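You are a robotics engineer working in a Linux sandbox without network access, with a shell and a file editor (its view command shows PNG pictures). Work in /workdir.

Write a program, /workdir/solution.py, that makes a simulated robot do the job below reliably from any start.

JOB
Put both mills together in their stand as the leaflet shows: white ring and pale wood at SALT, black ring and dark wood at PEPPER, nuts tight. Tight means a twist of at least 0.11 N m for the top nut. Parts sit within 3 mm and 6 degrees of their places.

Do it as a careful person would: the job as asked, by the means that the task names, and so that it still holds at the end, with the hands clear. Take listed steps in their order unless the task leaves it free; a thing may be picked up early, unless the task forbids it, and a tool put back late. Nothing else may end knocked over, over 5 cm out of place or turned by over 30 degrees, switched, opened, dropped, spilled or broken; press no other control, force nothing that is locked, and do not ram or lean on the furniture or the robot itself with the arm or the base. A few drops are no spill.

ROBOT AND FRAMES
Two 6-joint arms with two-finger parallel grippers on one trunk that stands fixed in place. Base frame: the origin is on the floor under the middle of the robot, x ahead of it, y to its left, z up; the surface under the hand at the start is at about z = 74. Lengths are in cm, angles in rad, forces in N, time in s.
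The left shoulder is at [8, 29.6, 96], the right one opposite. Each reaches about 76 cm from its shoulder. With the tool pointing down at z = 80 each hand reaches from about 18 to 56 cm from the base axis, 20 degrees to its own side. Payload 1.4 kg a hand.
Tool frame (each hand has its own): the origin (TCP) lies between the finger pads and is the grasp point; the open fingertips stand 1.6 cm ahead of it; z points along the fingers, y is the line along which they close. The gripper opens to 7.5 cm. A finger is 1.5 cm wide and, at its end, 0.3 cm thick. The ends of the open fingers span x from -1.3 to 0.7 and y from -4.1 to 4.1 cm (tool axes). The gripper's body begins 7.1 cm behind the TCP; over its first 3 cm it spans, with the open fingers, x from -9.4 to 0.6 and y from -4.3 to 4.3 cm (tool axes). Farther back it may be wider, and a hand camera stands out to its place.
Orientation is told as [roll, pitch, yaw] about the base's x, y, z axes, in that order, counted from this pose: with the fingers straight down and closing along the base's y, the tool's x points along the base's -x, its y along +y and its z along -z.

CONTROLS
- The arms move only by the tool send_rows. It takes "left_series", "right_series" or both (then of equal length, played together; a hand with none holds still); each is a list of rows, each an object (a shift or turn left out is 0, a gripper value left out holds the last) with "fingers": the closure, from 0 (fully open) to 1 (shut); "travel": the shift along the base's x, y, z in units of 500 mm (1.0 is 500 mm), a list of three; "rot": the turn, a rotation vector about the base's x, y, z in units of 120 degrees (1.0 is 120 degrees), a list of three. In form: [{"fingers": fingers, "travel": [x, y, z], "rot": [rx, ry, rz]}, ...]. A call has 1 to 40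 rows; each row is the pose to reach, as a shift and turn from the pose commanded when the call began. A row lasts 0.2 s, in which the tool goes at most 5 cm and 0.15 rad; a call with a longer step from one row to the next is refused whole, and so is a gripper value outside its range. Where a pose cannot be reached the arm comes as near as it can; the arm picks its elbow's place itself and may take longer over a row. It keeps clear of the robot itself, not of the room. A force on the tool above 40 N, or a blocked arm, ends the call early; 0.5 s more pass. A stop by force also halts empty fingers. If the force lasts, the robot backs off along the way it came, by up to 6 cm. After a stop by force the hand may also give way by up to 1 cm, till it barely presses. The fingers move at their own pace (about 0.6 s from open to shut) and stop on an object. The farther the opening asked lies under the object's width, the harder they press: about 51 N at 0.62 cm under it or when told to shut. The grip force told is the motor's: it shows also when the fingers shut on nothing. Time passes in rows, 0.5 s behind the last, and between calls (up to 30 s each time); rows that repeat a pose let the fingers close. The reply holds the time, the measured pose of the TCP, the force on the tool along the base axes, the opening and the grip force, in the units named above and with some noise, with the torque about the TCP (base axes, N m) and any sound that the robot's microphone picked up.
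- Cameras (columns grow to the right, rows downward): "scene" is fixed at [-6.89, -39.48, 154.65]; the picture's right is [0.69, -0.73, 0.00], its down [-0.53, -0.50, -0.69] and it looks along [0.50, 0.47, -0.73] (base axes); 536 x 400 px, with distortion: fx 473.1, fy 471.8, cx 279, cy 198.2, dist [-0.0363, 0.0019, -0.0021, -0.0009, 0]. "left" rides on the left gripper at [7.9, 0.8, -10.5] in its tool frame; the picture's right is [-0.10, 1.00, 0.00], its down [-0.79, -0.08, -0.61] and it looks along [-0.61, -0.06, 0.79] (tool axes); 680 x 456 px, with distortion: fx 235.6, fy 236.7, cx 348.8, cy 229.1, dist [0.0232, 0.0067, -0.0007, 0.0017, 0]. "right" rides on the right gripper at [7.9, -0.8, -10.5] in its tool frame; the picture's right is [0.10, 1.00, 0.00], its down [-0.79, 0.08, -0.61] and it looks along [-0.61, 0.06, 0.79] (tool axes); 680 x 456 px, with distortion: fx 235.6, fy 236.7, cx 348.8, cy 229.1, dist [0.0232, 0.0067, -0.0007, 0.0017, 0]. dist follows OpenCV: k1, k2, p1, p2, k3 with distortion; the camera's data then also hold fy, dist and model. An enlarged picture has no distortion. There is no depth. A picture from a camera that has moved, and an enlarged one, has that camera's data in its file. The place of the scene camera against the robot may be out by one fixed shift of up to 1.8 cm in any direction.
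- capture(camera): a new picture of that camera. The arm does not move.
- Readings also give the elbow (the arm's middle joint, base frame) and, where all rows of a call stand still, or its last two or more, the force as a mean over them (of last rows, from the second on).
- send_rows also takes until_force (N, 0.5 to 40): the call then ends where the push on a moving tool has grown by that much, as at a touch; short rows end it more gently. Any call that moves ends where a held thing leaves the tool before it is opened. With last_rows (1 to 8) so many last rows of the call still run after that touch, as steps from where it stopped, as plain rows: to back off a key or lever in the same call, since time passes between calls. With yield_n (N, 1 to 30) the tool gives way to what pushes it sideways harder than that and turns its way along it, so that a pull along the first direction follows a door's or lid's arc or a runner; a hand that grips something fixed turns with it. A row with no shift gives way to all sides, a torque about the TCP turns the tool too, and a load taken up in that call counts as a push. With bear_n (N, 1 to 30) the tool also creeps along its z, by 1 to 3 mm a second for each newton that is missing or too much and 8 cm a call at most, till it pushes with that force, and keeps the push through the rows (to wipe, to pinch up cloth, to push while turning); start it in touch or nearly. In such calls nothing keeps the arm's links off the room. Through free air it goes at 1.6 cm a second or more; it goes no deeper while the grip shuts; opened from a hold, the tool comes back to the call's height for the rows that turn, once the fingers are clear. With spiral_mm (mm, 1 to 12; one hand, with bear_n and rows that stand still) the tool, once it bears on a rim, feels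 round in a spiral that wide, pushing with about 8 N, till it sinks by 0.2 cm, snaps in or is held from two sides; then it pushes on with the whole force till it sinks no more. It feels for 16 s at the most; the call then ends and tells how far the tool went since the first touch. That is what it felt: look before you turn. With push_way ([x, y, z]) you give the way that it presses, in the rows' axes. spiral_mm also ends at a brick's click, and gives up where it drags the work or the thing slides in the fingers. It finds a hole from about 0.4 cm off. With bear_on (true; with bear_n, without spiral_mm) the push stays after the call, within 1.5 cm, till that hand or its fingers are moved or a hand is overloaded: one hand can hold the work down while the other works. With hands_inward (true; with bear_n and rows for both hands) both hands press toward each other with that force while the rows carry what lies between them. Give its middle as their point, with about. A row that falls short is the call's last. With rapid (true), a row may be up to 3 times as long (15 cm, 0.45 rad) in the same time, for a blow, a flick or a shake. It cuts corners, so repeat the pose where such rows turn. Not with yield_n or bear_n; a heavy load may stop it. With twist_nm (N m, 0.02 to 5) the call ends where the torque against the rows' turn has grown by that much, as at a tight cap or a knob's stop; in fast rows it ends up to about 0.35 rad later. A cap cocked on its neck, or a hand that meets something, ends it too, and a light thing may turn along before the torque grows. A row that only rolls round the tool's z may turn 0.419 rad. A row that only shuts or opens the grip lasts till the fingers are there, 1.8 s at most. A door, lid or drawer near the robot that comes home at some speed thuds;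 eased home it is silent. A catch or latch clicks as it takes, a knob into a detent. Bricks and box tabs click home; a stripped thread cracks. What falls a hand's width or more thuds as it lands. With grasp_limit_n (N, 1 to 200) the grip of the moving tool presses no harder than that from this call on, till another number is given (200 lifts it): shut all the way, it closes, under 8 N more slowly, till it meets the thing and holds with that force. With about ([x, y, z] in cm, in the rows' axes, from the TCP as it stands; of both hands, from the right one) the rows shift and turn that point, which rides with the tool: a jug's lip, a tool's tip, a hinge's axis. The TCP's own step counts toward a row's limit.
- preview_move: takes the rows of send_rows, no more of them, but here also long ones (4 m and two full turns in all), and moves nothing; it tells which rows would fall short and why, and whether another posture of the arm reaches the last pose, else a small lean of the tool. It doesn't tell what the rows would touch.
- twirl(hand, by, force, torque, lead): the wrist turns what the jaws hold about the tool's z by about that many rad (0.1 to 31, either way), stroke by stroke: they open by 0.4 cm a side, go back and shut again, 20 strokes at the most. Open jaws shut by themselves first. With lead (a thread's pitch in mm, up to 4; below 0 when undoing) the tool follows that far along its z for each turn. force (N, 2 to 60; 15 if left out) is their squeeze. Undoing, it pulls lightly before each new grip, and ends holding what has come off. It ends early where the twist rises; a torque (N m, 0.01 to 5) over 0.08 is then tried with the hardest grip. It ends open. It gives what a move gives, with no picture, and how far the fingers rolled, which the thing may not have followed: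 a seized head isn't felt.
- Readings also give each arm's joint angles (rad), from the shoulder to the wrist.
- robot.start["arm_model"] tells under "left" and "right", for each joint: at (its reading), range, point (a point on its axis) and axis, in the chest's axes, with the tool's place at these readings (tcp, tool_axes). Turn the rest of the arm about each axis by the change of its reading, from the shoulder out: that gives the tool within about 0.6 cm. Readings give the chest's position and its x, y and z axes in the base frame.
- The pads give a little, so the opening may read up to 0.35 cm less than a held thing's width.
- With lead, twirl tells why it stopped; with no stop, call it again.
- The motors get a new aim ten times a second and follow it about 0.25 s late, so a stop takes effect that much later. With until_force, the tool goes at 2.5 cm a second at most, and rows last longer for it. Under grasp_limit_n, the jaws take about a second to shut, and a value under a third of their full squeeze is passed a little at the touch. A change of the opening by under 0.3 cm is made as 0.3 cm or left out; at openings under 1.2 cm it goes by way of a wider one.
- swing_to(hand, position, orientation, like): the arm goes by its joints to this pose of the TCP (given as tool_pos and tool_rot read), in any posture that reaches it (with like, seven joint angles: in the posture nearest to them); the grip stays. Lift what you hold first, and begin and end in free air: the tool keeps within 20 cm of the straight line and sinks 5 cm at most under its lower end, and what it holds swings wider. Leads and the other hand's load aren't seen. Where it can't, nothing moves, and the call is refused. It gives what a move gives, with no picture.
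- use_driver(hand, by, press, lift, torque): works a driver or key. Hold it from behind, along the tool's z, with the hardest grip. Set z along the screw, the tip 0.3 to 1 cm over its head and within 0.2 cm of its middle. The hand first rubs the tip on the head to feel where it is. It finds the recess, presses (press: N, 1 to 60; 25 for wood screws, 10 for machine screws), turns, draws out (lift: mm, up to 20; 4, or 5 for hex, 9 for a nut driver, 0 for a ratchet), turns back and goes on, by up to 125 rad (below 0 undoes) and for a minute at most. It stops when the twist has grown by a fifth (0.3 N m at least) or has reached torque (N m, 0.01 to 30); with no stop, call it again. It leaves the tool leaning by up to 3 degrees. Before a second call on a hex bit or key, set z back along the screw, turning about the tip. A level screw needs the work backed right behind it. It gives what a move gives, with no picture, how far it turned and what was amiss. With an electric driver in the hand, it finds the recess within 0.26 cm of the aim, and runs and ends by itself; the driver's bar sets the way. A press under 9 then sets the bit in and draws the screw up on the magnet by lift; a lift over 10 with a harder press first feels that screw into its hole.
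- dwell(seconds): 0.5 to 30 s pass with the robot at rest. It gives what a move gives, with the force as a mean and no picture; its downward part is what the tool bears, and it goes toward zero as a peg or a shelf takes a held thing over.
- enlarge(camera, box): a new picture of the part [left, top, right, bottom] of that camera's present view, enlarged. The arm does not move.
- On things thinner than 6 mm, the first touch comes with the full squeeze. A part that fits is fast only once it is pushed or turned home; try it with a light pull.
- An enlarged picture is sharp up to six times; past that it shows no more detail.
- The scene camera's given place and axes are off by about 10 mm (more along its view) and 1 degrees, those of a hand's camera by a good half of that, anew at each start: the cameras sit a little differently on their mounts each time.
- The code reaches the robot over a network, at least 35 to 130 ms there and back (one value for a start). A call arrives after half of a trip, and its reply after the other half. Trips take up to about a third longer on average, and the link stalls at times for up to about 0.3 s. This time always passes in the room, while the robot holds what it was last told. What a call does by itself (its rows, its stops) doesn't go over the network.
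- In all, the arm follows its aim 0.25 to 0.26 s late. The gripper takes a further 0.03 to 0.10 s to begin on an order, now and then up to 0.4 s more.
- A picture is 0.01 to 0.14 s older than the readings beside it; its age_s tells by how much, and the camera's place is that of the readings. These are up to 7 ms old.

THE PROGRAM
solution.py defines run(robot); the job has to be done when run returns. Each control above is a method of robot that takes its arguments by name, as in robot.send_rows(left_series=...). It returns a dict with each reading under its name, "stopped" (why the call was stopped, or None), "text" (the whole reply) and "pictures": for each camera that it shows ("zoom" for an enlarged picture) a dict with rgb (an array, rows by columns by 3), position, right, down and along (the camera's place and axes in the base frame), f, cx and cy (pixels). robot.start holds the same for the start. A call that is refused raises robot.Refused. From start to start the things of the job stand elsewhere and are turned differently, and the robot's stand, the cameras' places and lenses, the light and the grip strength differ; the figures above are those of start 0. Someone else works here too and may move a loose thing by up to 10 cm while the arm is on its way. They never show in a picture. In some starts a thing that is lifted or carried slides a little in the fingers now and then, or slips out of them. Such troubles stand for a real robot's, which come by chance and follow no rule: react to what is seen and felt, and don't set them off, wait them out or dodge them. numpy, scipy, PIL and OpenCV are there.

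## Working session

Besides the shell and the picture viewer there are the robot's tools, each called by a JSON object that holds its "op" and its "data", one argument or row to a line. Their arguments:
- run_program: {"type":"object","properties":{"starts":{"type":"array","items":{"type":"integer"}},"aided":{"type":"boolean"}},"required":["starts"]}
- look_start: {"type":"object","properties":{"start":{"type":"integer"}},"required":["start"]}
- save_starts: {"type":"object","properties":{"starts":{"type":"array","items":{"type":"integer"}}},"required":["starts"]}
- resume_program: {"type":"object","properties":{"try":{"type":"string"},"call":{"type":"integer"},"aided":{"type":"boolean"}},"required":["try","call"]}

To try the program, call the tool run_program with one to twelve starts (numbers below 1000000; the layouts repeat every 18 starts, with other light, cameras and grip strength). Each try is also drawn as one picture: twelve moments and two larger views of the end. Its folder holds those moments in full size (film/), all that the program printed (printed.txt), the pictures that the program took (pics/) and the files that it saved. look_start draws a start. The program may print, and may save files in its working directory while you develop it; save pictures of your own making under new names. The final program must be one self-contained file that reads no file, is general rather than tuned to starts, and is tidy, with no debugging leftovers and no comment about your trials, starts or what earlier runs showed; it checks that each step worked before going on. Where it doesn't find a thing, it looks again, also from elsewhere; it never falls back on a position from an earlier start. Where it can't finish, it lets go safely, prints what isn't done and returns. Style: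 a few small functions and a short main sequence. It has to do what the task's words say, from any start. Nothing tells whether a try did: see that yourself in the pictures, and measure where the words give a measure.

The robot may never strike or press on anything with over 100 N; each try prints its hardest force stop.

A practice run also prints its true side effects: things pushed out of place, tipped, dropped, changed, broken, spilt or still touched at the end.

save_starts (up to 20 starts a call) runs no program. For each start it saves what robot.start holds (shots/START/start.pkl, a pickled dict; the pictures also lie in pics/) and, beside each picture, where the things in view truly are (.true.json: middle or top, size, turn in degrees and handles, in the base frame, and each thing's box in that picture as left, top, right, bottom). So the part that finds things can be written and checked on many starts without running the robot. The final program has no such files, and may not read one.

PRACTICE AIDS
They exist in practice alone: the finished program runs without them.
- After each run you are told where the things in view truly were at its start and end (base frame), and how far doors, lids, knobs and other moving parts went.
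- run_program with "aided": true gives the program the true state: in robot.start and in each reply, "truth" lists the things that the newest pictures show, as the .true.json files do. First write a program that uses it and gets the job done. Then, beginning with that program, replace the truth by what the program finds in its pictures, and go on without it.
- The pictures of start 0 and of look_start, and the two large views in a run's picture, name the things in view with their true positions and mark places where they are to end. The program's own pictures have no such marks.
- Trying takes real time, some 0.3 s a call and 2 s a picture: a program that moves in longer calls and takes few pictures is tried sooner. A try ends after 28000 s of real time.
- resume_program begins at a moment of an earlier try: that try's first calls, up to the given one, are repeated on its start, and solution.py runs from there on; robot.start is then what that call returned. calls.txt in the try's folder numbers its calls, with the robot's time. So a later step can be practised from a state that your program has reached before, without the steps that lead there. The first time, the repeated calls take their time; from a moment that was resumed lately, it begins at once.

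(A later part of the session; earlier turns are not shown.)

```bash
cd /workdir && cat src/60_parts.py src/70_bench.py src/74_survey.py
```

```text
# ---------------------------------------------------------------- the parts and the ways to hold them

class Hold:
    """A way to hold a part: at a height over its foot, by a point of the tool, with the fingers at an angle to its
    axis (0 is from its top) and the camera towards its foot unless flipped. pose is the part's in the tool's frame."""

    def __init__(self, height, point, angle, flip, cost):
        self.point, self.cost = np.array(point), cost
        self.pose = inv(hand_pose(UP * height, 0.0, rad(angle)) @ spin(2, flip) @ shift(*-self.point))


class Kind:
    """A kind of part. It goes into the mill with the main hold, where it is so wide, at one of the angles, the best
    first; the spare hold is for a part that lies or is far away. Three heights of its foot in the mill: at entry
    it meets the mill, at gate it has to go into a close fit, and at seat it is home."""

    def __init__(self, name, shape, force, width, main, angles, spare, entry, gate, seat):
        self.name, self.shape, self.force, self.entry, self.gate, self.seat = name, shape, force, entry, gate, seat
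        self.width, self.opening = width, min(FULL_OPENING, width + 2.4)
        heights = np.linspace(0, shape.height, int(shape.height / 0.8) + 1)
        self.balls = np.array([[0, 0, z, np.interp(z, *shape.profile.T[::-1])] for z in heights])
        self.mill_holds = [Hold(*main, angle, 0.0, 0.1 * rank) for rank, angle in enumerate(angles)]
        others = [Hold(*place, angle, flip, cost + 0.003 * angle) for place, cost in ((main, 0.6), (spare, 0.9))
                  for flip in (0.0, np.pi) for angle in (45, 52, 60, 68, 76, 90, 110, 135, 160)]
        self.holds = self.mill_holds + [hold for hold in others if self.clears_palm(hold)]

    def clears_palm(self, hold):
        x, _, z = carry(hold.pose, self.balls[:, :3]).T
        return not np.any((z < Fingers.BASE + 0.4) & (x > -9.8) & (x < 1.0))


TIP = 90.4
KINDS = SPINDLES, RINGS, BARRELS, HEADS, NUTS = (
    Kind("spindle", SPINDLE, 30, 0.5, (9.5, (-0.2, 0, 0.3)), (40, 30, 50, 20, 58), (4.5, (0, 0, 0.8)), 76.0, 76.0, 75.2),
    Kind("ring", RING, 15, 3.65, (1.2, (0, 0, 1.0)), (45, 38, 30, 49), (0.4, (0, 0, 1.0)), TIP, None, 76.3),
    Kind("barrel", BARREL, 30, 5.1, (8.8, (-0.4, 0, 0)), (45, 52, 38, 58, 30, 20), (1.1, (-0.4, 0, 0)), TIP, 77.9, 76.0),
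    Kind("head", HEAD, 25, 5.1, (2.3, (-0.2, 0, 0.4)), (38, 45, 30, 20, 50), (3.3, (0, 0, 1.1)), TIP, TIP, 85.0),
    Kind("nut", NUT, 20, 2.07, (1.25, (0, 0, 0.9)), (25, 32, 18, 38, 44, 48), (0.65, (0, 0, 0.9)), TIP, TIP, 89.4))
COLOURED = (RINGS, BARRELS, HEADS)


class Part:
    """A part, with the pose of its foot; pale is None for those that are alike in both mills."""

    def __init__(self, kind, pale, pose):
        self.kind, self.pale, self.pose = kind, pale, pose

    @property
    def foot(self):
        return self.pose[:3, 3]

    @property
    def middle(self):
        return carry(self.pose, self.kind.shape.middle[None])[0]

    @property
    def stands(self):
        return self.pose[2, 2] > 0.97

    def posts(self):
        if not self.stands:
            balls = placed_balls(self.pose, self.kind.balls)
            return [[x, y, r, z + r] for x, y, z, r in balls[np.r_[1:len(balls):2, -1]]]
        x, y, z = self.foot
        if self.kind is SPINDLES:
            return [[x, y, 1.75, z + 2.9], [x, y, 0.4, z + SPINDLE.height]]
        return [[x, y, self.kind.shape.radius, z + self.kind.shape.height]]


def resting(shape, pose, play):
    """A guess for a shape that rests on something level and may have been shifted by about play."""
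    level = abs(pose[2, 2]) > 0.97
    turns = (0.003, 0.003, 0.03) if level else (0.03, 0.03, 0.25 * play)
    return Guess(shape, pose, loose(pose, shift(*carry(pose, shape.heart[None])[0]), (play, play, 0.08), turns))


# ---------------------------------------------------------------- the bench

class Mill:
    def __init__(self, name, pale):
        self.name, self.pale, self.socket = name, pale, None
        self.parts, self.begun, self.tight = {}, 0, False


NO_LEAFLET = block(shift(100, 0, TABLE), (20, 100, 27))


class Bench:
    """The robot and all that is known about the things on the table."""

    def __init__(self, robot):
        self.link = Link(robot)
        self.arms, self.mills = self.link.arms, [Mill("salt", True), Mill("pepper", False)]
        self.parts, self.stand, self.leaflet, self.table, self.known = [], None, NO_LEAFLET, None, False

    def socket(self, mill):
        return carry(self.stand, mill.socket[None])[0]

    def in_mill(self, mill, height):
        """The pose of a part in the mill with its foot at that height."""
        return shift(*self.socket(mill)[:2], height) @ spin(2, yaw_of(self.stand))

    def on_axis(self, point):
        return any(norm((self.socket(mill) - point)[:2]) < 1.5 for mill in self.mills)

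    def over_stand(self, point):
        return np.all(abs(carry(inv(self.stand), point[None])[0, :2]) < STAND.HALF)

    def unheld(self):
        return [part for part in self.parts if all(part is not arm.held for arm in self.arms)]

    def loose(self, kind):
        return [part for part in self.parts if part.kind is kind and all(part is not mill.parts.get(kind) for mill in self.mills)]

    def missing(self):
        return [kind for kind in KINDS if sum(part.kind is kind for part in self.parts) < len(self.mills)]

    def is_new(self, part):
        twins = [known for known in self.parts if known.kind is part.kind and known.pale == part.pale]
        return len(twins) < 1 + (part.pale is None) and all(norm(known.middle - part.middle) > 1.8 for known in self.parts)

    def outlines(self):
        """For each known thing, points whose hull holds it."""
        corners, circle = grid([-1, 1], [-1, 1], [-1, 1]), carry(spin(2, rad(np.arange(0, 360, 45))), np.eye(3)[:1])[:, 0]
        things = [carry(self.stand @ shift(z=-1), corners * np.r_[np.add(STAND.HALF, 0.4), 1.2])]
        if self.leaflet is not NO_LEAFLET:
            inner = np.linalg.lstsq(self.leaflet[:6, :3], self.leaflet[:6, 3], rcond=None)[0] + self.leaflet[0, :3] * 5 - UP * 8
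            things.append(HalfspaceIntersection(self.leaflet * [1, 1, 1, -1], inner).intersections)
        for part in self.parts:
            profile = part.kind.shape.profile
            for piece in (profile[:7], profile[7:]) if part.kind is SPINDLES else (profile,):
                things.append(carry(part.pose, np.vstack([(r + 0.5) * circle + (z + up) * UP for r, z in piece for up in (-0.3, 0.3)])))
        return things

    def obstacles(self, without=(), arm_at=None):
        """The things on the table, and the arm and its poses given as arm_at."""
        balls = []
        if arm_at:
            arm, poses = arm_at[0], np.reshape(arm_at[1], (-1, 4, 4))
            hand = np.array([[0, 0, -1, 4.5], [-4.4, 0, -8, 7.5], [-4.4, 0, -16, 4.5], [7, 0, -11.4, 3.5]])
            if arm.held:
                hand = np.vstack([hand, placed_balls(arm.in_hand, arm.held.kind.balls[::2])])
            balls = np.concatenate([arm_balls(arm.side, joint_angles(arm.side, poses)[0]), placed_balls(poses, hand)], 1)
        if self.table is None:
            return Obstacles(TRUNK, [self.leaflet, block(shift(50, 0, TABLE), (80, 100, 16))], balls)
        posts = [post for part in self.unheld() if part not in without for post in part.posts()]
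        return Obstacles(TRUNK + posts, [BEAM, self.leaflet, block(self.stand @ shift(z=-1), (*STAND.HALF, 1))], balls)

    def is_free(self, arm, pose):
        """Whether the empty hand can be at that pose."""
        q, room = joint_room(arm, pose)
        return room > 0.3 and clearance(arm, pose, hand_balls(arm.width), self.obstacles(), q) > 1.5

    def room_round(self, part, places, without=()):
        return self.obstacles([part, *without]).distance(placed_balls(places, part.kind.balls), table=False)

    def try_to_go(self, arm, goal):
        balls = hand_balls(arm.width)
        if arm.held:
            balls = np.vstack([balls, placed_balls(arm.in_hand, arm.held.kind.balls[1:])])
        return travel(arm, goal, balls, self.obstacles(arm_at=(arm.other, arm.other.pose)))

    def go(self, arm, goal):
        if not self.try_to_go(arm, goal):
            self.try_to_go(arm.other, parking(arm.other))
            if not self.try_to_go(arm, goal):
                raise Trouble(f"the {arm.side} arm did not get through")

    def park(self, arm):
        if norm(displacement(arm.pose, parking(arm))[:3]) > 3:
            self.go(arm, parking(arm))

    def hiders(self, view, guess):
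        """The fingers and the other parts, which may stand in the way of the view."""
        others = [part for part in self.parts if view.shows(view.project(part.middle[None]), -300)[0]
                  and not (part.kind.shape is guess.shape and norm(part.middle - guess.middle) < 2)]
        return view.fingers + [(part.kind.shape, part.pose) for part in others]

    def measure(self, views, *guesses):
        measure(views, guesses, self.hiders)


def over_table(arm, outward, reach, z, tilt):
    """The tool's pose at that reach from the shoulder, swung outward by so many degrees."""
    heading = rad(outward) * np.sign(SHOULDERS[arm.side][1])
    return hand_pose(np.r_[SHOULDERS[arm.side][:2] + reach * np.array([np.cos(heading), np.sin(heading)]), z],
                     heading, rad(tilt))


def parking(arm):
    return over_table(arm, 45, 30, 101, 12)


# ---------------------------------------------------------------- finding things on the table

SURVEY = ((-40, 30, 99, 5), (-32, 45, 99, 20), (0, 45, 99, 20), (5, 26, 99, 4), (32, 45, 99, 20), (55, 26, 99, 4))
CELL = 0.5
CELLS = np.dstack(np.meshgrid(np.arange(0, 115, CELL), np.arange(-90, 90, CELL)))


def glance(bench, arm, place):
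    """Two pictures of the table from one of the survey's places."""
    bench.park(arm.other)
    there = bench.try_to_go(arm, over_table(arm, *place))
    return [arm.enlarge(np.array([across, 0.0]), 0.544) for across in (0.3, 0.71) if there]


def bare_map(views, z):
    """For each cell at that height: from 1 where all the views show the table behind it to -1 where none does."""
    total, count = np.zeros((2, *CELLS.shape[:2]), np.float32)
    for view in views:
        pixels = view.project(np.dstack([CELLS, np.full(CELLS.shape[:2], z)]))
        total += view.shows(pixels) * (1 - 2 * sample(view.covered(), pixels))
        count += view.shows(pixels)
    return total / np.maximum(count, 1)


def match(bare, inside, outside, yaws):
    """Where on the map the points inside are covered and those outside are bare: score up to 1, and pose."""
    best, half = (-1.0, None), int(norm(outside, axis=1).max() / CELL) + 1
    for yaw in yaws:
        pattern = np.zeros((2 * half + 1, 2 * half + 1), np.float32)
        for points, weight in ((inside, -0.5), (outside, 0.5)):
            columns, rows = (points @ spin(2, yaw)[:2, :2].T / CELL + half).round().astype(int).T
            np.add.at(pattern, (rows, columns), weight / len(points))
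        _, score, _, (column, row) = cv2.minMaxLoc(cv2.filter2D(bare, -1, pattern, borderType=cv2.BORDER_CONSTANT))
        if score > best[0]:
            best = score, upright(np.r_[CELLS[row, column], TABLE], yaw)
    return best


def stand_in(views):
    """The stand's rough pose if the views show it, else None."""
    points = grid(np.arange(-14, 14.1, 0.5), np.arange(-8, 8.1, 0.5))
    beyond = (abs(points) - STAND.HALF).max(1)
    score, pose = match(bare_map(views, TABLE + STAND.HEIGHT), points[beyond < -0.6], points[beyond > 1.2], rad(np.arange(0, 180, 5)))
    return shift(z=STAND.HEIGHT) @ pose if score > 0.6 else None


def ink(view, stand):
    """How much lettering there is beside each of the two sockets."""
    strips = grid(np.arange(-9.75, 10, 0.1), np.arange(-4.6, -2.4, 0.1), [0]).reshape(2, -1, 3)
    grey = sample(view.features[..., 0], view.project(carry(stand, strips)))
    return np.maximum(0.9 - grey / np.percentile(grey, 75, axis=1, keepdims=True), 0).mean(1)


def find_stand(bench):
    """Looks for the stand. The salt mill's socket is the one with the shorter word."""
    for place in SURVEY:
        for arm in bench.arms:
            rough = stand_in(glance(bench, arm, place))
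            if rough is None:
                continue
            view, cov = arm.look(rough[:3, 3], 24), spread([1.5] * 3, 0.05, 0.05, 0.07)
            first = Fit(view, STAND, rough, cov, view.fingers)
            fit = max((Fit(view, STAND, first.pose @ spin(2, turn), cov / 16, view.fingers) for turn in (0, np.pi)),
                      key=lambda fit: fit.quality + 3 * ink(view, fit.pose).sum())
            if fit.quality > 0.72 and fit.visible > 0.85:
                bench.mills[0].socket, bench.mills[1].socket = STAND.SOCKETS[np.argsort(ink(view, fit.pose))]
                return arm, upright(view.at_height(view.project(fit.pose[None, :3, 3]), rough[2, 3])[0], yaw_of(fit.pose))
    raise Trouble("the stand was not found")


def calibrate(bench):
    """Finds the stand and measures both arms against it."""
    finder, stand = find_stand(bench)
    calibration = Calibration(bench.arms, stand)
    calibration.observe(finder)
    for arm in (finder, finder.other):
        bench.park(arm.other)
        seen = 0
        for pose in calibration_poses(arm, calibration.stand()[:3, 3], 14):
            seen += seen < 8 and bench.try_to_go(arm, pose) and calibration.observe(arm)
        if seen < 5:
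            raise Trouble(f"the {arm.side} camera did not see enough of the stand")
        arm.table_tint = np.median(calibration.tints[arm.side], 0)
    bench.stand = calibration.stand()


def leaflet_in(bare):
    """The leaflet, which leans back from a straight foot, as a convex block."""
    face = grid(np.arange(0.5, 6, 0.5), np.arange(-20, 20.1, 0.5))
    front = grid(np.arange(-4, -0.9, 0.5), np.arange(-22, 22.1, 1.0))
    sides = grid(np.arange(-2, 3, 0.5), np.r_[-25:-21.9:0.25, 22:25.1:0.25])
    score, foot = match(bare, face, np.vstack([front, sides]), rad(np.arange(-75, 76, 3)))
    if score < 0.5:
        return NO_LEAFLET
    slope = (foot @ spin(1, rad(25)))[:3, 0]
    return np.vstack([block(foot @ shift(9.5, 0, 13), (10, 21.5, 14)), np.r_[-slope, 0.5 - slope @ foot[:3, 3]]])


def patches(bench, view):
    """The patches in the view that are neither the table nor a known thing: their middles and areas (cm2)."""
    mask = view.covered().astype(np.uint8)
    for points in bench.outlines():
        if carry(inv(view.pose), points)[:, 2].min() > 1:
            cv2.fillConvexPoly(mask, cv2.convexHull(view.project(points).astype(np.int32)), 0)
    mask = cv2.morphologyEx(mask, cv2.MORPH_OPEN, np.ones((3, 3)))
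    _, _, boxes, middles = cv2.connectedComponentsWithStats(cv2.morphologyEx(mask, cv2.MORPH_CLOSE, np.ones((5, 5))))
    whole = view.shows(boxes[:, :2], 1) & view.shows(boxes[:, :2] + boxes[:, 2:4], 1)
    sights, depths = view.at_height(middles, TABLE + 1.5) - view.eye, 1 / norm(view.rays(middles), axis=1)
    areas = boxes[:, 4] * (norm(sights, axis=1) / view.f) ** 2 * depths ** 3
    keep = whole & (areas > 0.6) & (areas < 70) & (norm(sights, axis=1) < 70)
    return list(zip(middles[keep], areas[keep]))


def best_views(views, point, count):
    showing = [view for view in views if view.shows(view.project(point[None]), 25)[0]]
    return sorted(showing, key=lambda view: norm(view.eye - point))[:count]


def is_pale(view, guess):
    """Whether the part's side that faces the camera is brighter than a dark part would be."""
    toward = carry(inv(guess.pose), view.eye[None])[0]
    angles = np.arctan2(toward[1], toward[0]) + np.linspace(-0.9, 0.9, 7)
    heights = np.linspace(0.3, 0.95, 6) * guess.shape.height
    points = [[r * np.cos(a), r * np.sin(a), z] for z, r in zip(heights, np.interp(heights, *guess.shape.profile.T[::-1]))
              for a in angles]
    colours = sample(view.rgb, view.project(carry(guess.pose, np.array([points]))))
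    return np.median(tints(colours)[..., 2]) - view.table_tint[2] > -0.7


def identify(bench, views, view, middle, area, fallen):
    """The missing part that makes that patch of the view, or None. fallen lets it lie in any way."""
    guesses = []
    for kind in bench.missing():
        if not 0.15 < area / (2 * kind.shape.radius * min(kind.shape.height + 1, 4 * kind.shape.radius)) < 1.8:
            continue
        for rest in kind.shape.rests()[:None if fallen else 1]:
            heart = carry(rest, kind.shape.heart[None])[0, 2]
            lift = STAND.HEIGHT * bench.over_stand(view.at_height(middle[None], heart + STAND.HEIGHT)[0])
            spot = np.r_[view.at_height(middle[None], heart + lift)[0, :2], lift]
            for yaw in rad(np.arange(0, 360, 360 if abs(rest[2, 2]) > 0.97 else 30)):
                guess = resting(kind.shape, upright(spot, yaw) @ rest, 0.3 * kind.shape.radius + 0.2)
                bench.measure([view], guess)
                guesses.append((guess.qualities[0], kind, guess))
    best = (0.62, None)
    for quality, kind, guess in sorted(guesses, key=lambda entry: -entry[0])[:4]:
        if quality > Guess.MET:
            guess, seeing = resting(kind.shape, guess.pose, 0.25), best_views(views, guess.middle, 4)
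            bench.measure(seeing or [view], guess)
            score = np.mean(sorted(guess.qualities + [quality])[-3:]) + 0.04 * guess.pose[2, 2]
            if score > best[0]:
                best = score, Part(kind, is_pale(view, guess) if kind in COLOURED else None, guess.pose)
    return best[1]


def gather(bench, views, fallen):
    """Adds the missing parts that the views show to the bench."""
    tried = []
    while bench.missing():
        found = [(view, middle, area, view.at_height(middle[None], TABLE + 1.5)[0])
                 for view in views for middle, area in patches(bench, view)]
        for view, middle, area, spot in sorted(found, key=lambda patch: norm(patch[3] - patch[0].eye)):
            near = [seen for seen, place in tried if norm(place - spot) < 2]
            if view in near or len(near) > 2:
                continue
            tried.append((view, spot))
            part = identify(bench, views, view, middle, area, fallen)
            if part and bench.is_new(part):
                bench.parts.append(part)
                break
        else:
            return


def recheck_stand(bench, views):
    """Makes sure that the stand is where it was, or finds where it has gone."""
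    for pose, play in ((bench.stand, 0.2), (stand_in(views), 1.0)):
        if pose is not None:
            turn = wrap(yaw_of(pose) - yaw_of(bench.stand), np.pi)
            guess = Guess(STAND, upright(pose[:3, 3], yaw_of(bench.stand) + turn), spread(play, play, 0.01, 1e-4, 1e-4, play / 12))
            bench.measure(best_views(views, guess.middle, 4), guess)
            if guess.seen:
                bench.stand = guess.pose if norm(guess.middle - bench.stand[:3, 3]) > 0.4 else bench.stand
                return
    raise Trouble("the stand is gone")
```

```bash
cd /workdir && cat src/78_choose.py src/80_handle.py
```

```text
# ---------------------------------------------------------------- choosing holds and places
# A table of ease has an entry for each hold and each of the TURNS of the hand round the part's axis.

TURNS = rad(np.arange(0, 360, 7.5))
QUARTER, BACK_OFF, LIFT, IMPOSSIBLE = 12, 5.5, 2.5, -9.0


def ease(arm, way, grips, opening, obstacles):
    """How easy it is to take a part along the way with each of the grips (its poses in the tool's frame) and to
    back off at the end with open fingers, judged by the gaps to things and to the arm's limits."""
    poses = way @ spin(2, TURNS)[:, None] @ inv(grips)[:, None, None]
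    poses = np.concatenate([poses, poses[:, :, -1:] @ shift(z=-BACK_OFF * np.array([0.5, 1]))], 2)
    table, rows = np.full(poses.shape[:2], IMPOSSIBLE), (poses[..., 0, 2, 2] < 0) & (abs(poses[..., 0, 2, 1]) < 0.2)
    rows &= joint_angles(arm.side, poses)[1].min(-1) > -3
    if rows.any():
        q, room = joint_room(arm, poses[rows])
        rows[rows], q, room = room.min(1) > 0, q[room.min(1) > 0], room[room.min(1) > 0].min(1)
    if rows.any():
        gaps = clearance(arm, poses[rows], hand_balls(opening), obstacles, q).min(1)
        score = 1.6 + 0.3 * np.minimum(room, 2) + np.minimum(gaps, 2.5) - 0.3 * np.minimum(q[:, 0, 5] ** 2, 3)
        table[rows] = np.where(gaps > 0.45, score, IMPOSSIBLE)
    return table


def grips_of(holds):
    return np.array([hold.pose for hold in holds])


def ease_at(bench, arm, part, place, grips):
    """The ease of taking the part up from that place, or of putting it down there."""
    return ease(arm, shift(z=np.array([LIFT, 0])) @ place, grips, part.kind.opening, bench.obstacles([part]))


def lowest(kind, grip):
    """How low the foot can be taken; with a ring, the spindle's tip would meet the gripper's body."""
    return max(kind.seat, TIP + 0.6 + (grip[2, 3] - Fingers.BASE) / grip[2, 2]) if kind is RINGS else kind.seat


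def clockwise_run(table):
    """For each entry, how many follow each other clockwise from it on through which the hand can go."""
    return np.cumprod([np.roll(table, k, -1) > 0 for k in range(19)], 0).sum(0)


def ease_in(bench, arm, part, mill, grips):
    """The ease of putting the part into the mill. A nut has to be given its first turn too."""
    kind, obstacles, tables = part.kind, bench.obstacles([part, *mill.parts.values()]), []
    for grip in grips:
        heights = np.linspace(kind.entry + 2, lowest(kind, grip), 4)
        tables.append(ease(arm, bench.in_mill(mill, heights), grip[None], kind.opening, obstacles)[0])
    if kind is NUTS:
        run = clockwise_run(np.array(tables))
        return np.where(run > 4, tables + 0.15 * np.minimum(run - 11, 0), IMPOSSIBLE)
    return np.array(tables)


class Move:
    """The best way to carry a part with one grip, given both arms' tables of ease for taking and putting.
    With a period, the hand's turn round the part has to be the same at both ends but for so many entries."""

    def __init__(self, bench, part, takes, puts, place, period=1):
        holds, self.part, self.place = part.kind.holds[:puts.shape[1]], part, place
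        takes, puts = takes[:, :len(holds)], np.tile(puts.reshape(2, len(holds), -1, period).max(2), len(TURNS) // period)
        scores = np.minimum(takes, puts) + 0.2 * np.maximum(takes, puts) - np.array([[hold.cost] for hold in holds])
        scores[np.minimum(takes, puts) < 0] = IMPOSSIBLE
        side, hold, turn = np.unravel_index(scores.argmax(), scores.shape)
        self.arm, self.hold, self.score = bench.arms[side], holds[hold], scores.max()
        self.grip = self.hold.pose @ spin(2, -TURNS[turn])

    def __bool__(self):
        return bool(self.score > IMPOSSIBLE)


def free_places(bench, part, near, lying=False):
    """Poses in which the part can stand or lie on the table with room round it, the nearest to the point first."""
    spots = grid(np.arange(22, 64, 5.0), np.arange(-60, 61, 6.0), [0.0])
    reach = np.min([norm(spots[:, :2] - shoulder[:2], axis=1) for shoulder in SHOULDERS.values()], 0)
    on_table = sample(blur(bench.table, 5 / CELL), (spots[None, :, :2] - CELLS[0, 0]) / CELL)[0] > 0.5
    spots = spots[on_table & (reach > 28) & (reach < 58)]
    spots = spots[np.argsort(norm(spots[:, :2] - near[:2], axis=1))]
    if lying:
        places = (upright(spots[:, None], rad(np.arange(0, 360, 45))) @ part.kind.shape.lying()).reshape(-1, 4, 4)
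    else:
        places = shift(*(spots + TABLE * UP).T)
    return places[bench.room_round(part, places) > 3]


def best_of(moves, good=5.0):
    """The first good one of the moves, else the best."""
    best = None
    for move in moves:
        if move and move.score > good:
            return move
        if move and (best is None or move.score > best.score):
            best = move
    return best


def choose(bench, part, mill):
    """The next move for the part: into the mill, else to stand where it can be taken for that, else to lie where it
    can be taken to be stood up."""
    def at(place):
        return np.array([ease_at(bench, arm, part, place, grips_of(part.kind.holds)) for arm in bench.arms])

    here = at(part.pose)
    into = np.array([ease_in(bench, arm, part, mill, grips_of(part.kind.mill_holds)) for arm in bench.arms])
    direct = Move(bench, part, here, into, None, QUARTER if part.kind is SPINDLES else 1)
    if direct:
        return direct
    between, standing = (part.foot + bench.socket(mill)) / 2, []

    def to_stand():
        for place in free_places(bench, part, between)[:30]:
            table = at(place)
            if Move(bench, part, table, into, None).score > 4:
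                standing.append(table)
                yield Move(bench, part, here, table, place)

    def to_lie():
        for place in free_places(bench, part, between, lying=True)[:120:3]:
            table = at(place)
            if Move(bench, part, table, np.max(standing, 0), None):
                yield Move(bench, part, here, table, place)

    return best_of(to_stand()) or (best_of(to_lie(), 4.0) if standing and not part.stands else None)


# ---------------------------------------------------------------- looking at parts

def look_at(arm, part, margin=3.0):
    return arm.look(part.middle, max(part.kind.shape.height, 2 * part.kind.shape.radius) + margin)


def watch(bench, arm, points, work=None):
    """Takes the hand to where its camera sees the points; if the other hand is to go through the poses work,
    from their side and out of their way. Tells whether it got there."""
    aim, distance, dip, pan, nod = np.random.default_rng(0).uniform(
        [-np.pi, 22, 0.05, -0.25, -0.45], [np.pi, 48, 0.9, 0.25, -0.1], (8000, 5)).T
    eyes = np.mean(points, 0) - distance[:, None] * np.c_[np.cos(aim) * np.cos(dip), np.sin(aim) * np.cos(dip), -np.sin(dip)]
    tools = hand_pose(eyes, aim + pan, np.pi / 2 - dip - rad(37.5) - nod) @ shift(*-arm.mount[:3, 3])
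    q, room = joint_room(arm, tools)
    score, usable = -distance / 15 - (dip / 0.6) ** 2, (room > 1) & (tools[:, 2, 3] > 92)
    if work is not None:
        score -= ((abs(wrap(aim - np.arctan2(work[0, 1, 2], work[0, 0, 2]))) - np.pi / 2) / 0.5) ** 2
    best = np.flatnonzero(usable)[np.argsort(-score[usable])[:250]]
    if not len(best):
        return False
    busy = (arm.other, arm.other.pose if work is None else work)
    gaps = clearance(arm, tools[best], hand_balls(arm.width), bench.obstacles(arm_at=busy), q[best])
    sights = np.concatenate([p + unit(eyes[best] - p)[:, None] * np.arange(4.0, 20)[:, None] for p in points], 1)
    hidden = np.minimum(bench.obstacles().distance(np.pad(sights, ((0, 0), (0, 0), (0, 1)))) - 1, 0)
    order = np.argsort(-(score[best] + 1.5 * np.minimum(gaps - 5, 0) + 2 * hidden))
    return any(bench.try_to_go(arm, tools[best[k]]) for k in order[gaps[order] > 2.5][:12:3])


def go_and_look(bench, point, size):
    """A picture of the point from the nearer hand that can get a view of it."""
    for arm in sorted(bench.arms, key=lambda arm: norm(point - SHOULDERS[arm.side])):
        bench.park(arm.other)
        if watch(bench, arm, [point]):
            return arm.look(point, size)
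    raise Trouble("there is no view to be had")


def locate(bench, part, view, play):
    """Measures where a part rests, which may be off by about play."""
    for guess in (resting(part.kind.shape, part.pose, play), resting(part.kind.shape, part.pose, 2 * play + 0.2)):
        bench.measure([view], guess)
        if guess.qualities[0] > 0.6:
            part.pose = guess.pose
            return
    raise Trouble(f"the {part.kind.name} is not where it was")


def in_fingers(arm, play):
    """A guess for the held part, which may have slid by about play and swung between the pads."""
    pose, pivot = arm.part_pose, arm.pose @ shift(*arm.hold.point)
    arm.held.pose = pose
    return Guess(arm.held.kind.shape, pose, loose(pose, pivot, (play, 0.1, play), (0.02, play / 3, 0.02)))


def check_grip(bench, arm):
    """Measures how the part lies in the fingers."""
    guesses, part = [in_fingers(arm, play) for play in (0.15, 0.6)], arm.held
    view = look_at(arm, part, 4.0)
    for guess in guesses:
        bench.measure([view], guess)
    best = guesses[int(guesses[1].qualities[0] > guesses[0].qualities[0] + 0.03)]
    if not best.seen or abs(arm.width - part.kind.width) > 0.6:
        raise Trouble(f"the {part.kind.name} is not properly in the hand")
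    part.pose, arm.in_hand = best.pose, inv(arm.pose) @ best.pose


def find_square(arm):
    """Measures how the square foot of the held spindle is turned."""
    pose = arm.part_pose
    view = arm.look(pose[:3, 3], 6)
    fits = [Fit(view, SPINDLE.foot, pose @ spin(2, turn), spread([0.03] * 3, 0.002, 0.002, 0.08), view.fingers)
            for turn in rad(np.arange(-45, 45, 10))]
    best = max(fits, key=lambda fit: fit.quality)
    if best.quality < 0.5:
        raise Trouble("the spindle's foot was not made out")
    arm.in_hand = arm.in_hand @ spin(2, yaw_of(inv(pose) @ best.pose))


# ---------------------------------------------------------------- picking up and setting down

def lift(bench, arm):
    """Lifts the held part off the table, or straight up out of a mill."""
    foot = arm.part_pose[:3, 3]
    arm.move(shift(z=max(arm.held.kind.entry + 2 - foot[2], 0) if bench.on_axis(foot) else LIFT) @ arm.pose, 0.8)


def pick_up(bench, move):
    """Closes in on the part, looking at it, and takes it. Tells False if it turns out to need another move."""
    arm, part, release = move.arm, move.part, inv(move.grip)
    bench.park(arm.other)
    arm.open_to(part.kind.opening)
    for back, play in ((14, 0.8), (BACK_OFF, 0.5), (4.0, 0.2), (1.2, 0.12)):
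        goal = part.pose @ release @ shift(z=-back)
        if back < BACK_OFF:
            arm.move(goal)
        elif back == BACK_OFF or bench.is_free(arm, goal):
            bench.go(arm, goal)
        else:
            continue
        locate(bench, part, look_at(arm, part, 3 + 6 * play), play)
        if back >= BACK_OFF and ease_at(bench, arm, part, part.pose, move.grip[None])[0, 0] < 0:
            return False
    arm.move(part.pose @ release)
    arm.settle(part.pose @ release, move.hold.point, 0.12)
    arm.grip(part.kind.force)
    arm.held, arm.hold, arm.in_hand = part, move.hold, inv(arm.pose) @ part.pose
    lift(bench, arm)
    check_grip(bench, arm)
    return True


def lower(arm, place):
    """Lowers the held part straight down to the place; tells how far above it something stopped it."""
    above = arm.part_pose[2, 3] - place[2, 3]
    while above > 0.1:
        arm.move(arm.holding(shift(z=max(above - 1.5, -0.3)) @ place), 0.5, touching=True)
        before, above = above, arm.part_pose[2, 3] - place[2, 3]
        if above > before - 0.1:
            break
    return above


def let_go(arm):
    arm.relax()
    arm.held.pose = arm.part_pose
    arm.open_to(arm.held.kind.opening)
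    arm.held = None
    arm.move(arm.pose @ shift(z=-BACK_OFF))


def set_down(bench, arm, places):
    """Puts the held part on the table, at the first of the places that the hand gets to."""
    part = arm.held
    for place in places:
        table = ease_at(bench, arm, part, place, arm.in_hand[None])[0]
        place = place @ spin(2, TURNS[table.argmax()])
        if table.max() > 0 and bench.room_round(part, place) > 0.8 and bench.try_to_go(arm, arm.holding(shift(z=LIFT) @ place)):
            lower(arm, shift(z=-0.3) @ place)
            let_go(arm)
            part.pose = place
            return
    raise Trouble(f"there is no place for the {part.kind.name}")


def put_aside(bench, arm):
    """Stands the held part on a free spot near by, or else lays it there."""
    set_down(bench, arm, [place for lying in (False, True) for place in free_places(bench, arm.held, arm.part_pose[:3, 3], lying)])
```

```bash
cd /workdir && cat src/84_mill.py src/86_fetch.py src/90_main.py
```

```text
# ---------------------------------------------------------------- putting parts into a mill

def landmarks(bench, mill, kind):
    """Guesses for what shows where a part of this kind goes in, the telling one first, and that point on it."""
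    if kind is SPINDLES:
        return [Guess(STAND, bench.stand, spread([0.1] * 3, [0.002] * 3))], mill.socket
    below = {BARRELS: [RINGS], HEADS: [SPINDLES, BARRELS], NUTS: [HEADS]}[kind]
    guesses = []
    for part in map(mill.parts.get, below):
        lean = 0.012 if part.kind is SPINDLES else 0.008
        guesses.append(Guess(part.kind.shape, part.pose, spread(0.1, 0.1, 0.1, lean, lean, 0.01), 0.6 if part.kind is SPINDLES else None))
    return guesses, UP * (kind.gate - below[0].seat)


def find_gate(bench, hands, mill, gate):
    """Looks from the hands at the held part and at the place where it goes in; returns that place."""
    arm, kind = hands[0], hands[0].held.kind
    size = {SPINDLES: 9, BARRELS: 13, HEADS: 12, NUTS: 9}[kind]
    middle = gate + UP * {SPINDLES: 1.5, BARRELS: 3.5, HEADS: -1.0, NUTS: -1.5}[kind]
    held, (marks, point) = in_fingers(arm, 0.12), landmarks(bench, mill, kind)
    bench.measure([hand.look(middle, size) for hand in hands], held, *marks)
    if not marks[0].seen:
        raise Trouble(f"the place for the {kind.name} was not seen")
    arm.in_hand = inv(arm.pose) @ held.pose
    return carry(marks[0].pose, point[None])[0]


def shoulder_turn(arm, point, depth):
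    """The turn of the joints that lowers the point by the shoulder alone, which strays least."""
    return np.array([0, depth / (norm(point[:2] - SHOULDERS[arm.side][:2]) - 2), 0, 0, 0, 0])


def enter(bench, hands, mill, yaw):
    """Pecks till the held part has gone into its close fit; returns where that is."""
    arm, kind = hands[0], hands[0].held.kind
    gate, inside = np.r_[bench.socket(mill)[:2], kind.gate], 0.13 if kind is NUTS else 0.3

    def over(height):
        return arm.pose_at(arm.joints_for(arm.holding(upright(gate, yaw))) - shoulder_turn(arm, gate, height))

    for attempt in range(10):
        arm.move(over(0.9))
        if attempt % 3 == 2:
            check_grip(bench, arm)
        arm.settle(over(0.7), arm.in_hand[:3, 3], 0.12)
        gate = find_gate(bench, hands, mill, gate)
        arm.settle(over(0.6), arm.in_hand[:3, 3], 0.05)
        for depth in (arm.part_pose[2, 3] - gate[2] + 0.6, 0.7):
            arm.drive(arm.joints + np.outer([0.4, 0.7, 1], shoulder_turn(arm, gate, depth)), touching=True)
            if arm.part_pose[2, 3] < gate[2] - inside:
                return gate
    raise Trouble(f"the {kind.name} would not go in")


def push_home(arm, place):
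    """Lowers the held part to its place, and tries again from a little higher if it catches on the way."""
    for _ in range(4):
        above = lower(arm, place)
        if above < 0.35:
            return
        arm.move(arm.holding(shift(z=above + 0.5) @ place))
        arm.settle(arm.holding(shift(z=above + 0.4) @ place), arm.in_hand[:3, 3], 0.08)
    raise Trouble(f"the {arm.held.kind.name} would not go home")


def put_in(bench, arm, mill):
    """Puts the held part into the mill. Tells False if the hand can't, the way that it holds the part."""
    part, kind = arm.held, arm.held.kind
    if kind is SPINDLES:
        find_square(arm)
    table = ease_in(bench, arm, part, mill, arm.in_hand[None])[0]
    turn = table[::QUARTER].argmax() * QUARTER if kind is SPINDLES else table.argmax()
    if table[turn] < 0:
        return False
    axis, yaw, low = bench.socket(mill)[:2], yaw_of(bench.stand) + TURNS[turn], lowest(kind, arm.in_hand)

    def at(height):
        return shift(*axis, height) @ spin(2, yaw)

    mill.begun = max(mill.begun, len(mill.parts) + 1)
    bench.go(arm, arm.holding(at(kind.entry + 2)))
    work = arm.holding(at(np.linspace(kind.entry + 2, low, 3)))
    watched = kind.gate and watch(bench, arm.other, at(np.array([kind.gate + 0.5, kind.gate - 0.5]))[:, :3, 3], work)
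    hands = [arm, arm.other] if watched else [arm]
    check_grip(bench, arm)
    if kind.entry != kind.gate:
        arm.move(arm.holding(at(kind.entry + 1)))
        arm.settle(arm.holding(at(kind.entry + 1)), arm.in_hand[:3, 3], 0.15)
        push_home(arm, at(kind.gate + 1.5 if kind.gate else low + 0.3))
    if kind.gate:
        axis = enter(bench, hands, mill, yaw)[:2]
    if kind is NUTS:
        hands = [arm]
        bench.park(arm.other)
        run = clockwise_run(nut_ease(bench, arm, mill, arm.in_hand[None]))[0, turn]
        stroke(arm, at(arm.part_pose[2, 3]), TURNS[:max(run, 2)])
    elif kind.gate:
        push_home(arm, at(low))
    let_go(arm)
    part.pose = at(part.foot[2] if kind is NUTS else kind.seat)
    if not sits(bench, mill, part, [look_at(hand, part) for hand in hands]):
        raise Trouble(f"the {kind.name} does not sit right")
    mill.parts[kind] = part
    return True


def sits(bench, mill, part, views):
    """Measures a part that is on the mill's axis, and tells whether it is home; a nut may still be on its way."""
    guess = Guess(part.kind.shape, part.pose, spread(0.12, 0.12, 0.45, 0.03, 0.03, 0.03))
    bench.measure(views, guess)
    off = guess.pose[:3, 3] - bench.in_mill(mill, part.kind.seat)[:3, 3]
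    home = (guess.seen and norm(off[:2]) < 0.6 and guess.pose[2, 2] > np.cos(rad(5))
            and -0.45 < off[2] < (1.2 if part.kind is NUTS else 0.45))
    if part.kind is NUTS or not home:
        part.pose = guess.pose
    return home


# ---------------------------------------------------------------- screwing the nuts on

TIGHT, SCREW_GRIP, NUT_OPENING = 0.2, 30, 3.6


def nut_ease(bench, arm, mill, grips):
    way = bench.in_mill(mill, np.array([TIP, NUTS.seat]))
    return ease(arm, way, grips, NUTS.opening, bench.obstacles([arm.held, *mill.parts.values()]))


def stroke(arm, start, turns):
    """Turns the nut clockwise from its pose start, pressing lightly; tells whether the twist rose to TIGHT."""
    return arm.follow(arm.holding(shift(z=-0.15) @ start @ spin(2, -turns[1:])), touching=True, twist_nm=TIGHT) == "twist"


def gap_under_nut(bench, arm, mill):
    """Measures the nut and the head; returns how far they are apart."""
    head, nut = mill.parts[HEADS], mill.parts[NUTS]
    guesses = [Guess(part.kind.shape, part.pose, spread(0.1, 0.1, 0.12, 0.015, 0.015, 0.01)) for part in (nut, head)]
    bench.measure([arm.look(nut.foot - UP, 9)], *guesses)
    if not guesses[0].seen:
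        raise Trouble("the nut is not on its spindle")
    nut.pose, head.pose = (guess.pose for guess in guesses)
    return nut.foot[2] - head.foot[2] - HEAD.height


def screw_on(bench, mill):
    """Turns the nut stroke by stroke till it is down on the head and the twist has risen twice running."""
    nut, grips = mill.parts[NUTS], grips_of(NUTS.mill_holds)
    tables = np.array([nut_ease(bench, arm, mill, grips) for arm in bench.arms])
    runs = clockwise_run(tables - 3.0)
    scores = runs - np.array([[hold.cost] for hold in NUTS.mill_holds]) * 6 + 0.1 * tables
    side, choice, turn = np.unravel_index(scores.argmax(), scores.shape)
    arm, hold, turns = bench.arms[side], NUTS.mill_holds[choice], TURNS[:runs[side, choice, turn]]
    if len(turns) < 4:
        raise Trouble("no hand can turn the nut")
    yaw, arm.in_hand, idle, stops = yaw_of(bench.stand) + TURNS[turn], hold.pose, 0, 0
    bench.park(arm.other)
    arm.open_to(NUT_OPENING)
    bench.go(arm, arm.holding(upright(nut.foot, yaw)) @ shift(z=-BACK_OFF))
    gap_under_nut(bench, arm, mill)
    arm.move(arm.holding(upright(nut.foot, yaw)))
    for _ in range(int(rad(3300) / turns[-1])):
        gap = gap_under_nut(bench, arm, mill)
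        start, idle = upright(nut.foot, yaw), idle + (gap < -0.05)
        arm.settle(arm.holding(start), hold.point, 0.12)
        arm.grip(SCREW_GRIP if idle < 5 else 1.5 * SCREW_GRIP)
        gripped = abs(arm.width - NUTS.width) < 0.25
        stops = stops + 1 if gripped and stroke(arm, start, turns) and gap < 0.1 else 0
        mill.tight = stops == 2
        arm.relax()
        arm.open_to(NUT_OPENING)
        if mill.tight:
            break
        turned = wrap(yaw - yaw_of(arm.part_pose) - np.pi / 2) + np.pi / 2
        arm.follow(arm.holding(start @ spin(2, -np.linspace(turned, 0, 12)[1:])))
    arm.move(arm.pose @ shift(z=-BACK_OFF))
    if not mill.tight:
        raise Trouble("the nut does not get tight")


# ---------------------------------------------------------------- fetching a nut from beyond the fingers' reach

def in_reach(bench, nut, place):
    """How easily the nut could be taken from that place once the other parts are off the table."""
    obstacles = bench.obstacles([part for part in bench.parts if part is nut or part.kind is not NUTS])
    return max(ease(arm, place[None], grips_of(NUTS.mill_holds), NUTS.opening, obstacles).max() for arm in bench.arms)


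def drag_way(start, end):
    """A barrel's poses: down over the point start, along the table to the point end, and up."""
    return shift(*np.transpose([start + 3 * UP, start, (start + end) / 2, end, end + 3 * UP]))


def drag_ease(bench, arm, barrel, nut, end, grips):
    return ease(arm, drag_way(nut.foot, end), grips, BARRELS.opening, bench.obstacles([barrel, nut]))


def drags(bench, nut):
    """Moves that take a barrel so that it can pull the nut to a place where the fingers get at it."""
    grips = grips_of(BARRELS.holds)
    takes = [(barrel, np.array([ease_at(bench, arm, barrel, barrel.pose, grips) for arm in bench.arms]))
             for barrel in bench.loose(BARRELS)]
    for length, heading in grid([7, 10, 13], rad(np.arange(90, 271, 15))):
        end = nut.foot + length * np.array([np.cos(heading), np.sin(heading), 0])
        if in_reach(bench, nut, shift(*(end + unit(nut.foot - end) * 2.5))) < 3:
            continue
        for barrel, here in takes:
            if bench.room_round(barrel, shift(*np.linspace(nut.foot, end, 8).T), [nut]).min() > 1.2:
                yield Move(bench, barrel, here, np.array([drag_ease(bench, arm, barrel, nut, end, grips) for arm in bench.arms]), end)


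def fetch(bench, nut):
    """Sets a barrel over the nut like a cup, pulls it closer, and puts the barrel back."""
    locate(bench, nut, go_and_look(bench, nut.middle, 10), 0.6)
    if in_reach(bench, nut, nut.pose) > 0:
        return
    move = best_of(drags(bench, nut))
    if not move:
        raise Trouble("the nut is out of reach")
    arm, barrel, home = move.arm, move.part, move.part.pose
    if not pick_up(bench, move):
        return
    table = drag_ease(bench, arm, barrel, nut, move.place, arm.in_hand[None])[0]
    if table.max() > 0:
        way = drag_way(nut.foot, move.place) @ spin(2, TURNS[table.argmax()])
        bench.go(arm, arm.holding(way[0]))
        check_grip(bench, arm)
        arm.settle(arm.holding(way[0]), arm.in_hand[:3, 3], 0.15)
        above = lower(arm, shift(z=-0.5) @ way[1]) - 0.5
        if above < 0.8:
            arm.move(arm.holding(shift(z=above + 0.1) @ way[3]), 0.5, touching=True)
            nut.pose = shift(*(move.place + 0.85 * unit(nut.foot - move.place)))
        arm.move(shift(z=3) @ arm.pose, 0.6)
    set_down(bench, arm, [home, *free_places(bench, barrel, home[:3, 3])])


# ---------------------------------------------------------------- the job

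def is_stuck(bench, mill, part, views):
    """Looks for the part on its way down the mill's axis."""
    guesses = [Guess(part.kind.shape, bench.in_mill(mill, height), spread(0.25, 0.25, 0.4, 0.08, 0.08, 0.03))
               for height in np.arange(part.kind.seat + 0.5, part.kind.entry + 0.5)]
    for guess in guesses:
        part.pose = guess.pose
        bench.measure(views, guess)
    best = max(guesses, key=lambda guess: np.mean(guess.qualities))
    part.pose = best.pose
    return np.mean(best.qualities) > 0.72


def take_stock(bench, mill):
    """Sees how far the mill has got; the topmost part tells. One that is stuck counts as a loose part."""
    view = go_and_look(bench, bench.socket(mill) + 7 * UP, 22)
    others = [part for part in bench.parts if norm((part.foot - bench.socket(mill))[:2]) > 2]
    for count in range(mill.begun, -1, -1):
        mill.parts = {kind: Part(kind, mill.pale if kind in COLOURED else None, bench.in_mill(mill, kind.seat)) for kind in KINDS[:count]}
        bench.parts = others + list(mill.parts.values())
        if not count or sits(bench, mill, bench.parts[-1], [view]):
            break
        if is_stuck(bench, mill, bench.parts[-1], [view]):
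            mill.parts.popitem()
            break
    mill.tight &= NUTS in mill.parts


def survey(bench):
    """Finds the leaflet and all the parts afresh."""
    views = [view for arm in bench.arms for place in SURVEY for view in glance(bench, arm, place)]
    if bench.table is None:
        bench.table = bare_map(views, TABLE + 0.2)
        bench.leaflet = leaflet_in(bench.table)
    recheck_stand(bench, views)
    for mill in bench.mills:
        if mill.begun:
            take_stock(bench, mill)
    bench.parts = [part for part in bench.parts if bench.on_axis(part.foot)]
    for fallen in (False, True):
        gather(bench, views, fallen)
    bench.known = True


def free_hands(bench):
    """Puts down what the hands still hold, and takes them away from the things. A nut stays on its spindle."""
    for arm in bench.arms:
        if arm.held and arm.width > arm.held.kind.width / 2:
            foot = arm.part_pose[:3, 3]
            if not (arm.held.kind is NUTS and bench.on_axis(foot) and foot[2] < TIP - 0.1):
                lift(bench, arm)
                put_aside(bench, arm)
        arm.held = None
        if arm.read("gripper_force") > 3:
            arm.relax()
            arm.open_to(arm.width + 2)
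        backs = [pose for pose in arm.pose @ shift(z=np.array([-10, -BACK_OFF])) if bench.is_free(arm, pose)]
        if backs and arm.pose[2, 3] < 94:
            bench.try_to_go(arm, backs[0])
        bench.park(arm)


def add_part(bench, mill, kind):
    """Takes a part of that kind to the mill, or one step towards that."""
    parts = [part for part in bench.loose(kind) if part.pale in (None, mill.pale)]
    moves = list(filter(None, (choose(bench, part, mill) for part in parts)))
    if not moves:
        raise Trouble(f"no {kind.name} for the {mill.name} mill is within reach")
    move = max(moves, key=lambda move: move.score + 2 * (move.place is None))
    if not pick_up(bench, move):
        return
    if move.place is not None:
        set_down(bench, move.arm, [move.place])
    elif not put_in(bench, move.arm, mill):
        put_aside(bench, move.arm)


def next_step(bench):
    """Does the next thing that is to be done, in the leaflet's order. Tells True once all is seen to be done."""
    if bench.stand is None:
        return calibrate(bench)
    if not bench.known:
        free_hands(bench)
        return survey(bench)
    for kind in KINDS:
        for mill in bench.mills:
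            if kind not in mill.parts:
                far = [nut for nut in bench.loose(NUTS) if kind is BARRELS and nut.stands and in_reach(bench, nut, nut.pose) < 0]
                return fetch(bench, far[0]) if far else add_part(bench, mill, kind)
            if kind is NUTS and not mill.tight:
                return screw_on(bench, mill)
    for mill in bench.mills:
        take_stock(bench, mill)
    return all(mill.tight for mill in bench.mills)


def run(robot):
    bench, troubles = Bench(robot), 0
    for arm in bench.arms:
        measure_mount(arm)
    for _ in range(60):
        try:
            if troubles > 10 or next_step(bench):
                break
        except (Trouble, robot.Refused) as trouble:
            print(f"Looking again: {trouble}.")
            bench.known, troubles = False, troubles + 1
    try:
        free_hands(bench)
    except (Trouble, robot.Refused) as trouble:
        print(f"The hands are not clear: {trouble}.")
    for mill in bench.mills:
        lacking = [kind.name for kind in KINDS if kind not in mill.parts] + ["tightening"] * (not mill.tight)
        print(f"The {mill.name} mill " + (f"lacks: {', '.join(lacking)}." if lacking else "is together and tight."))
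```

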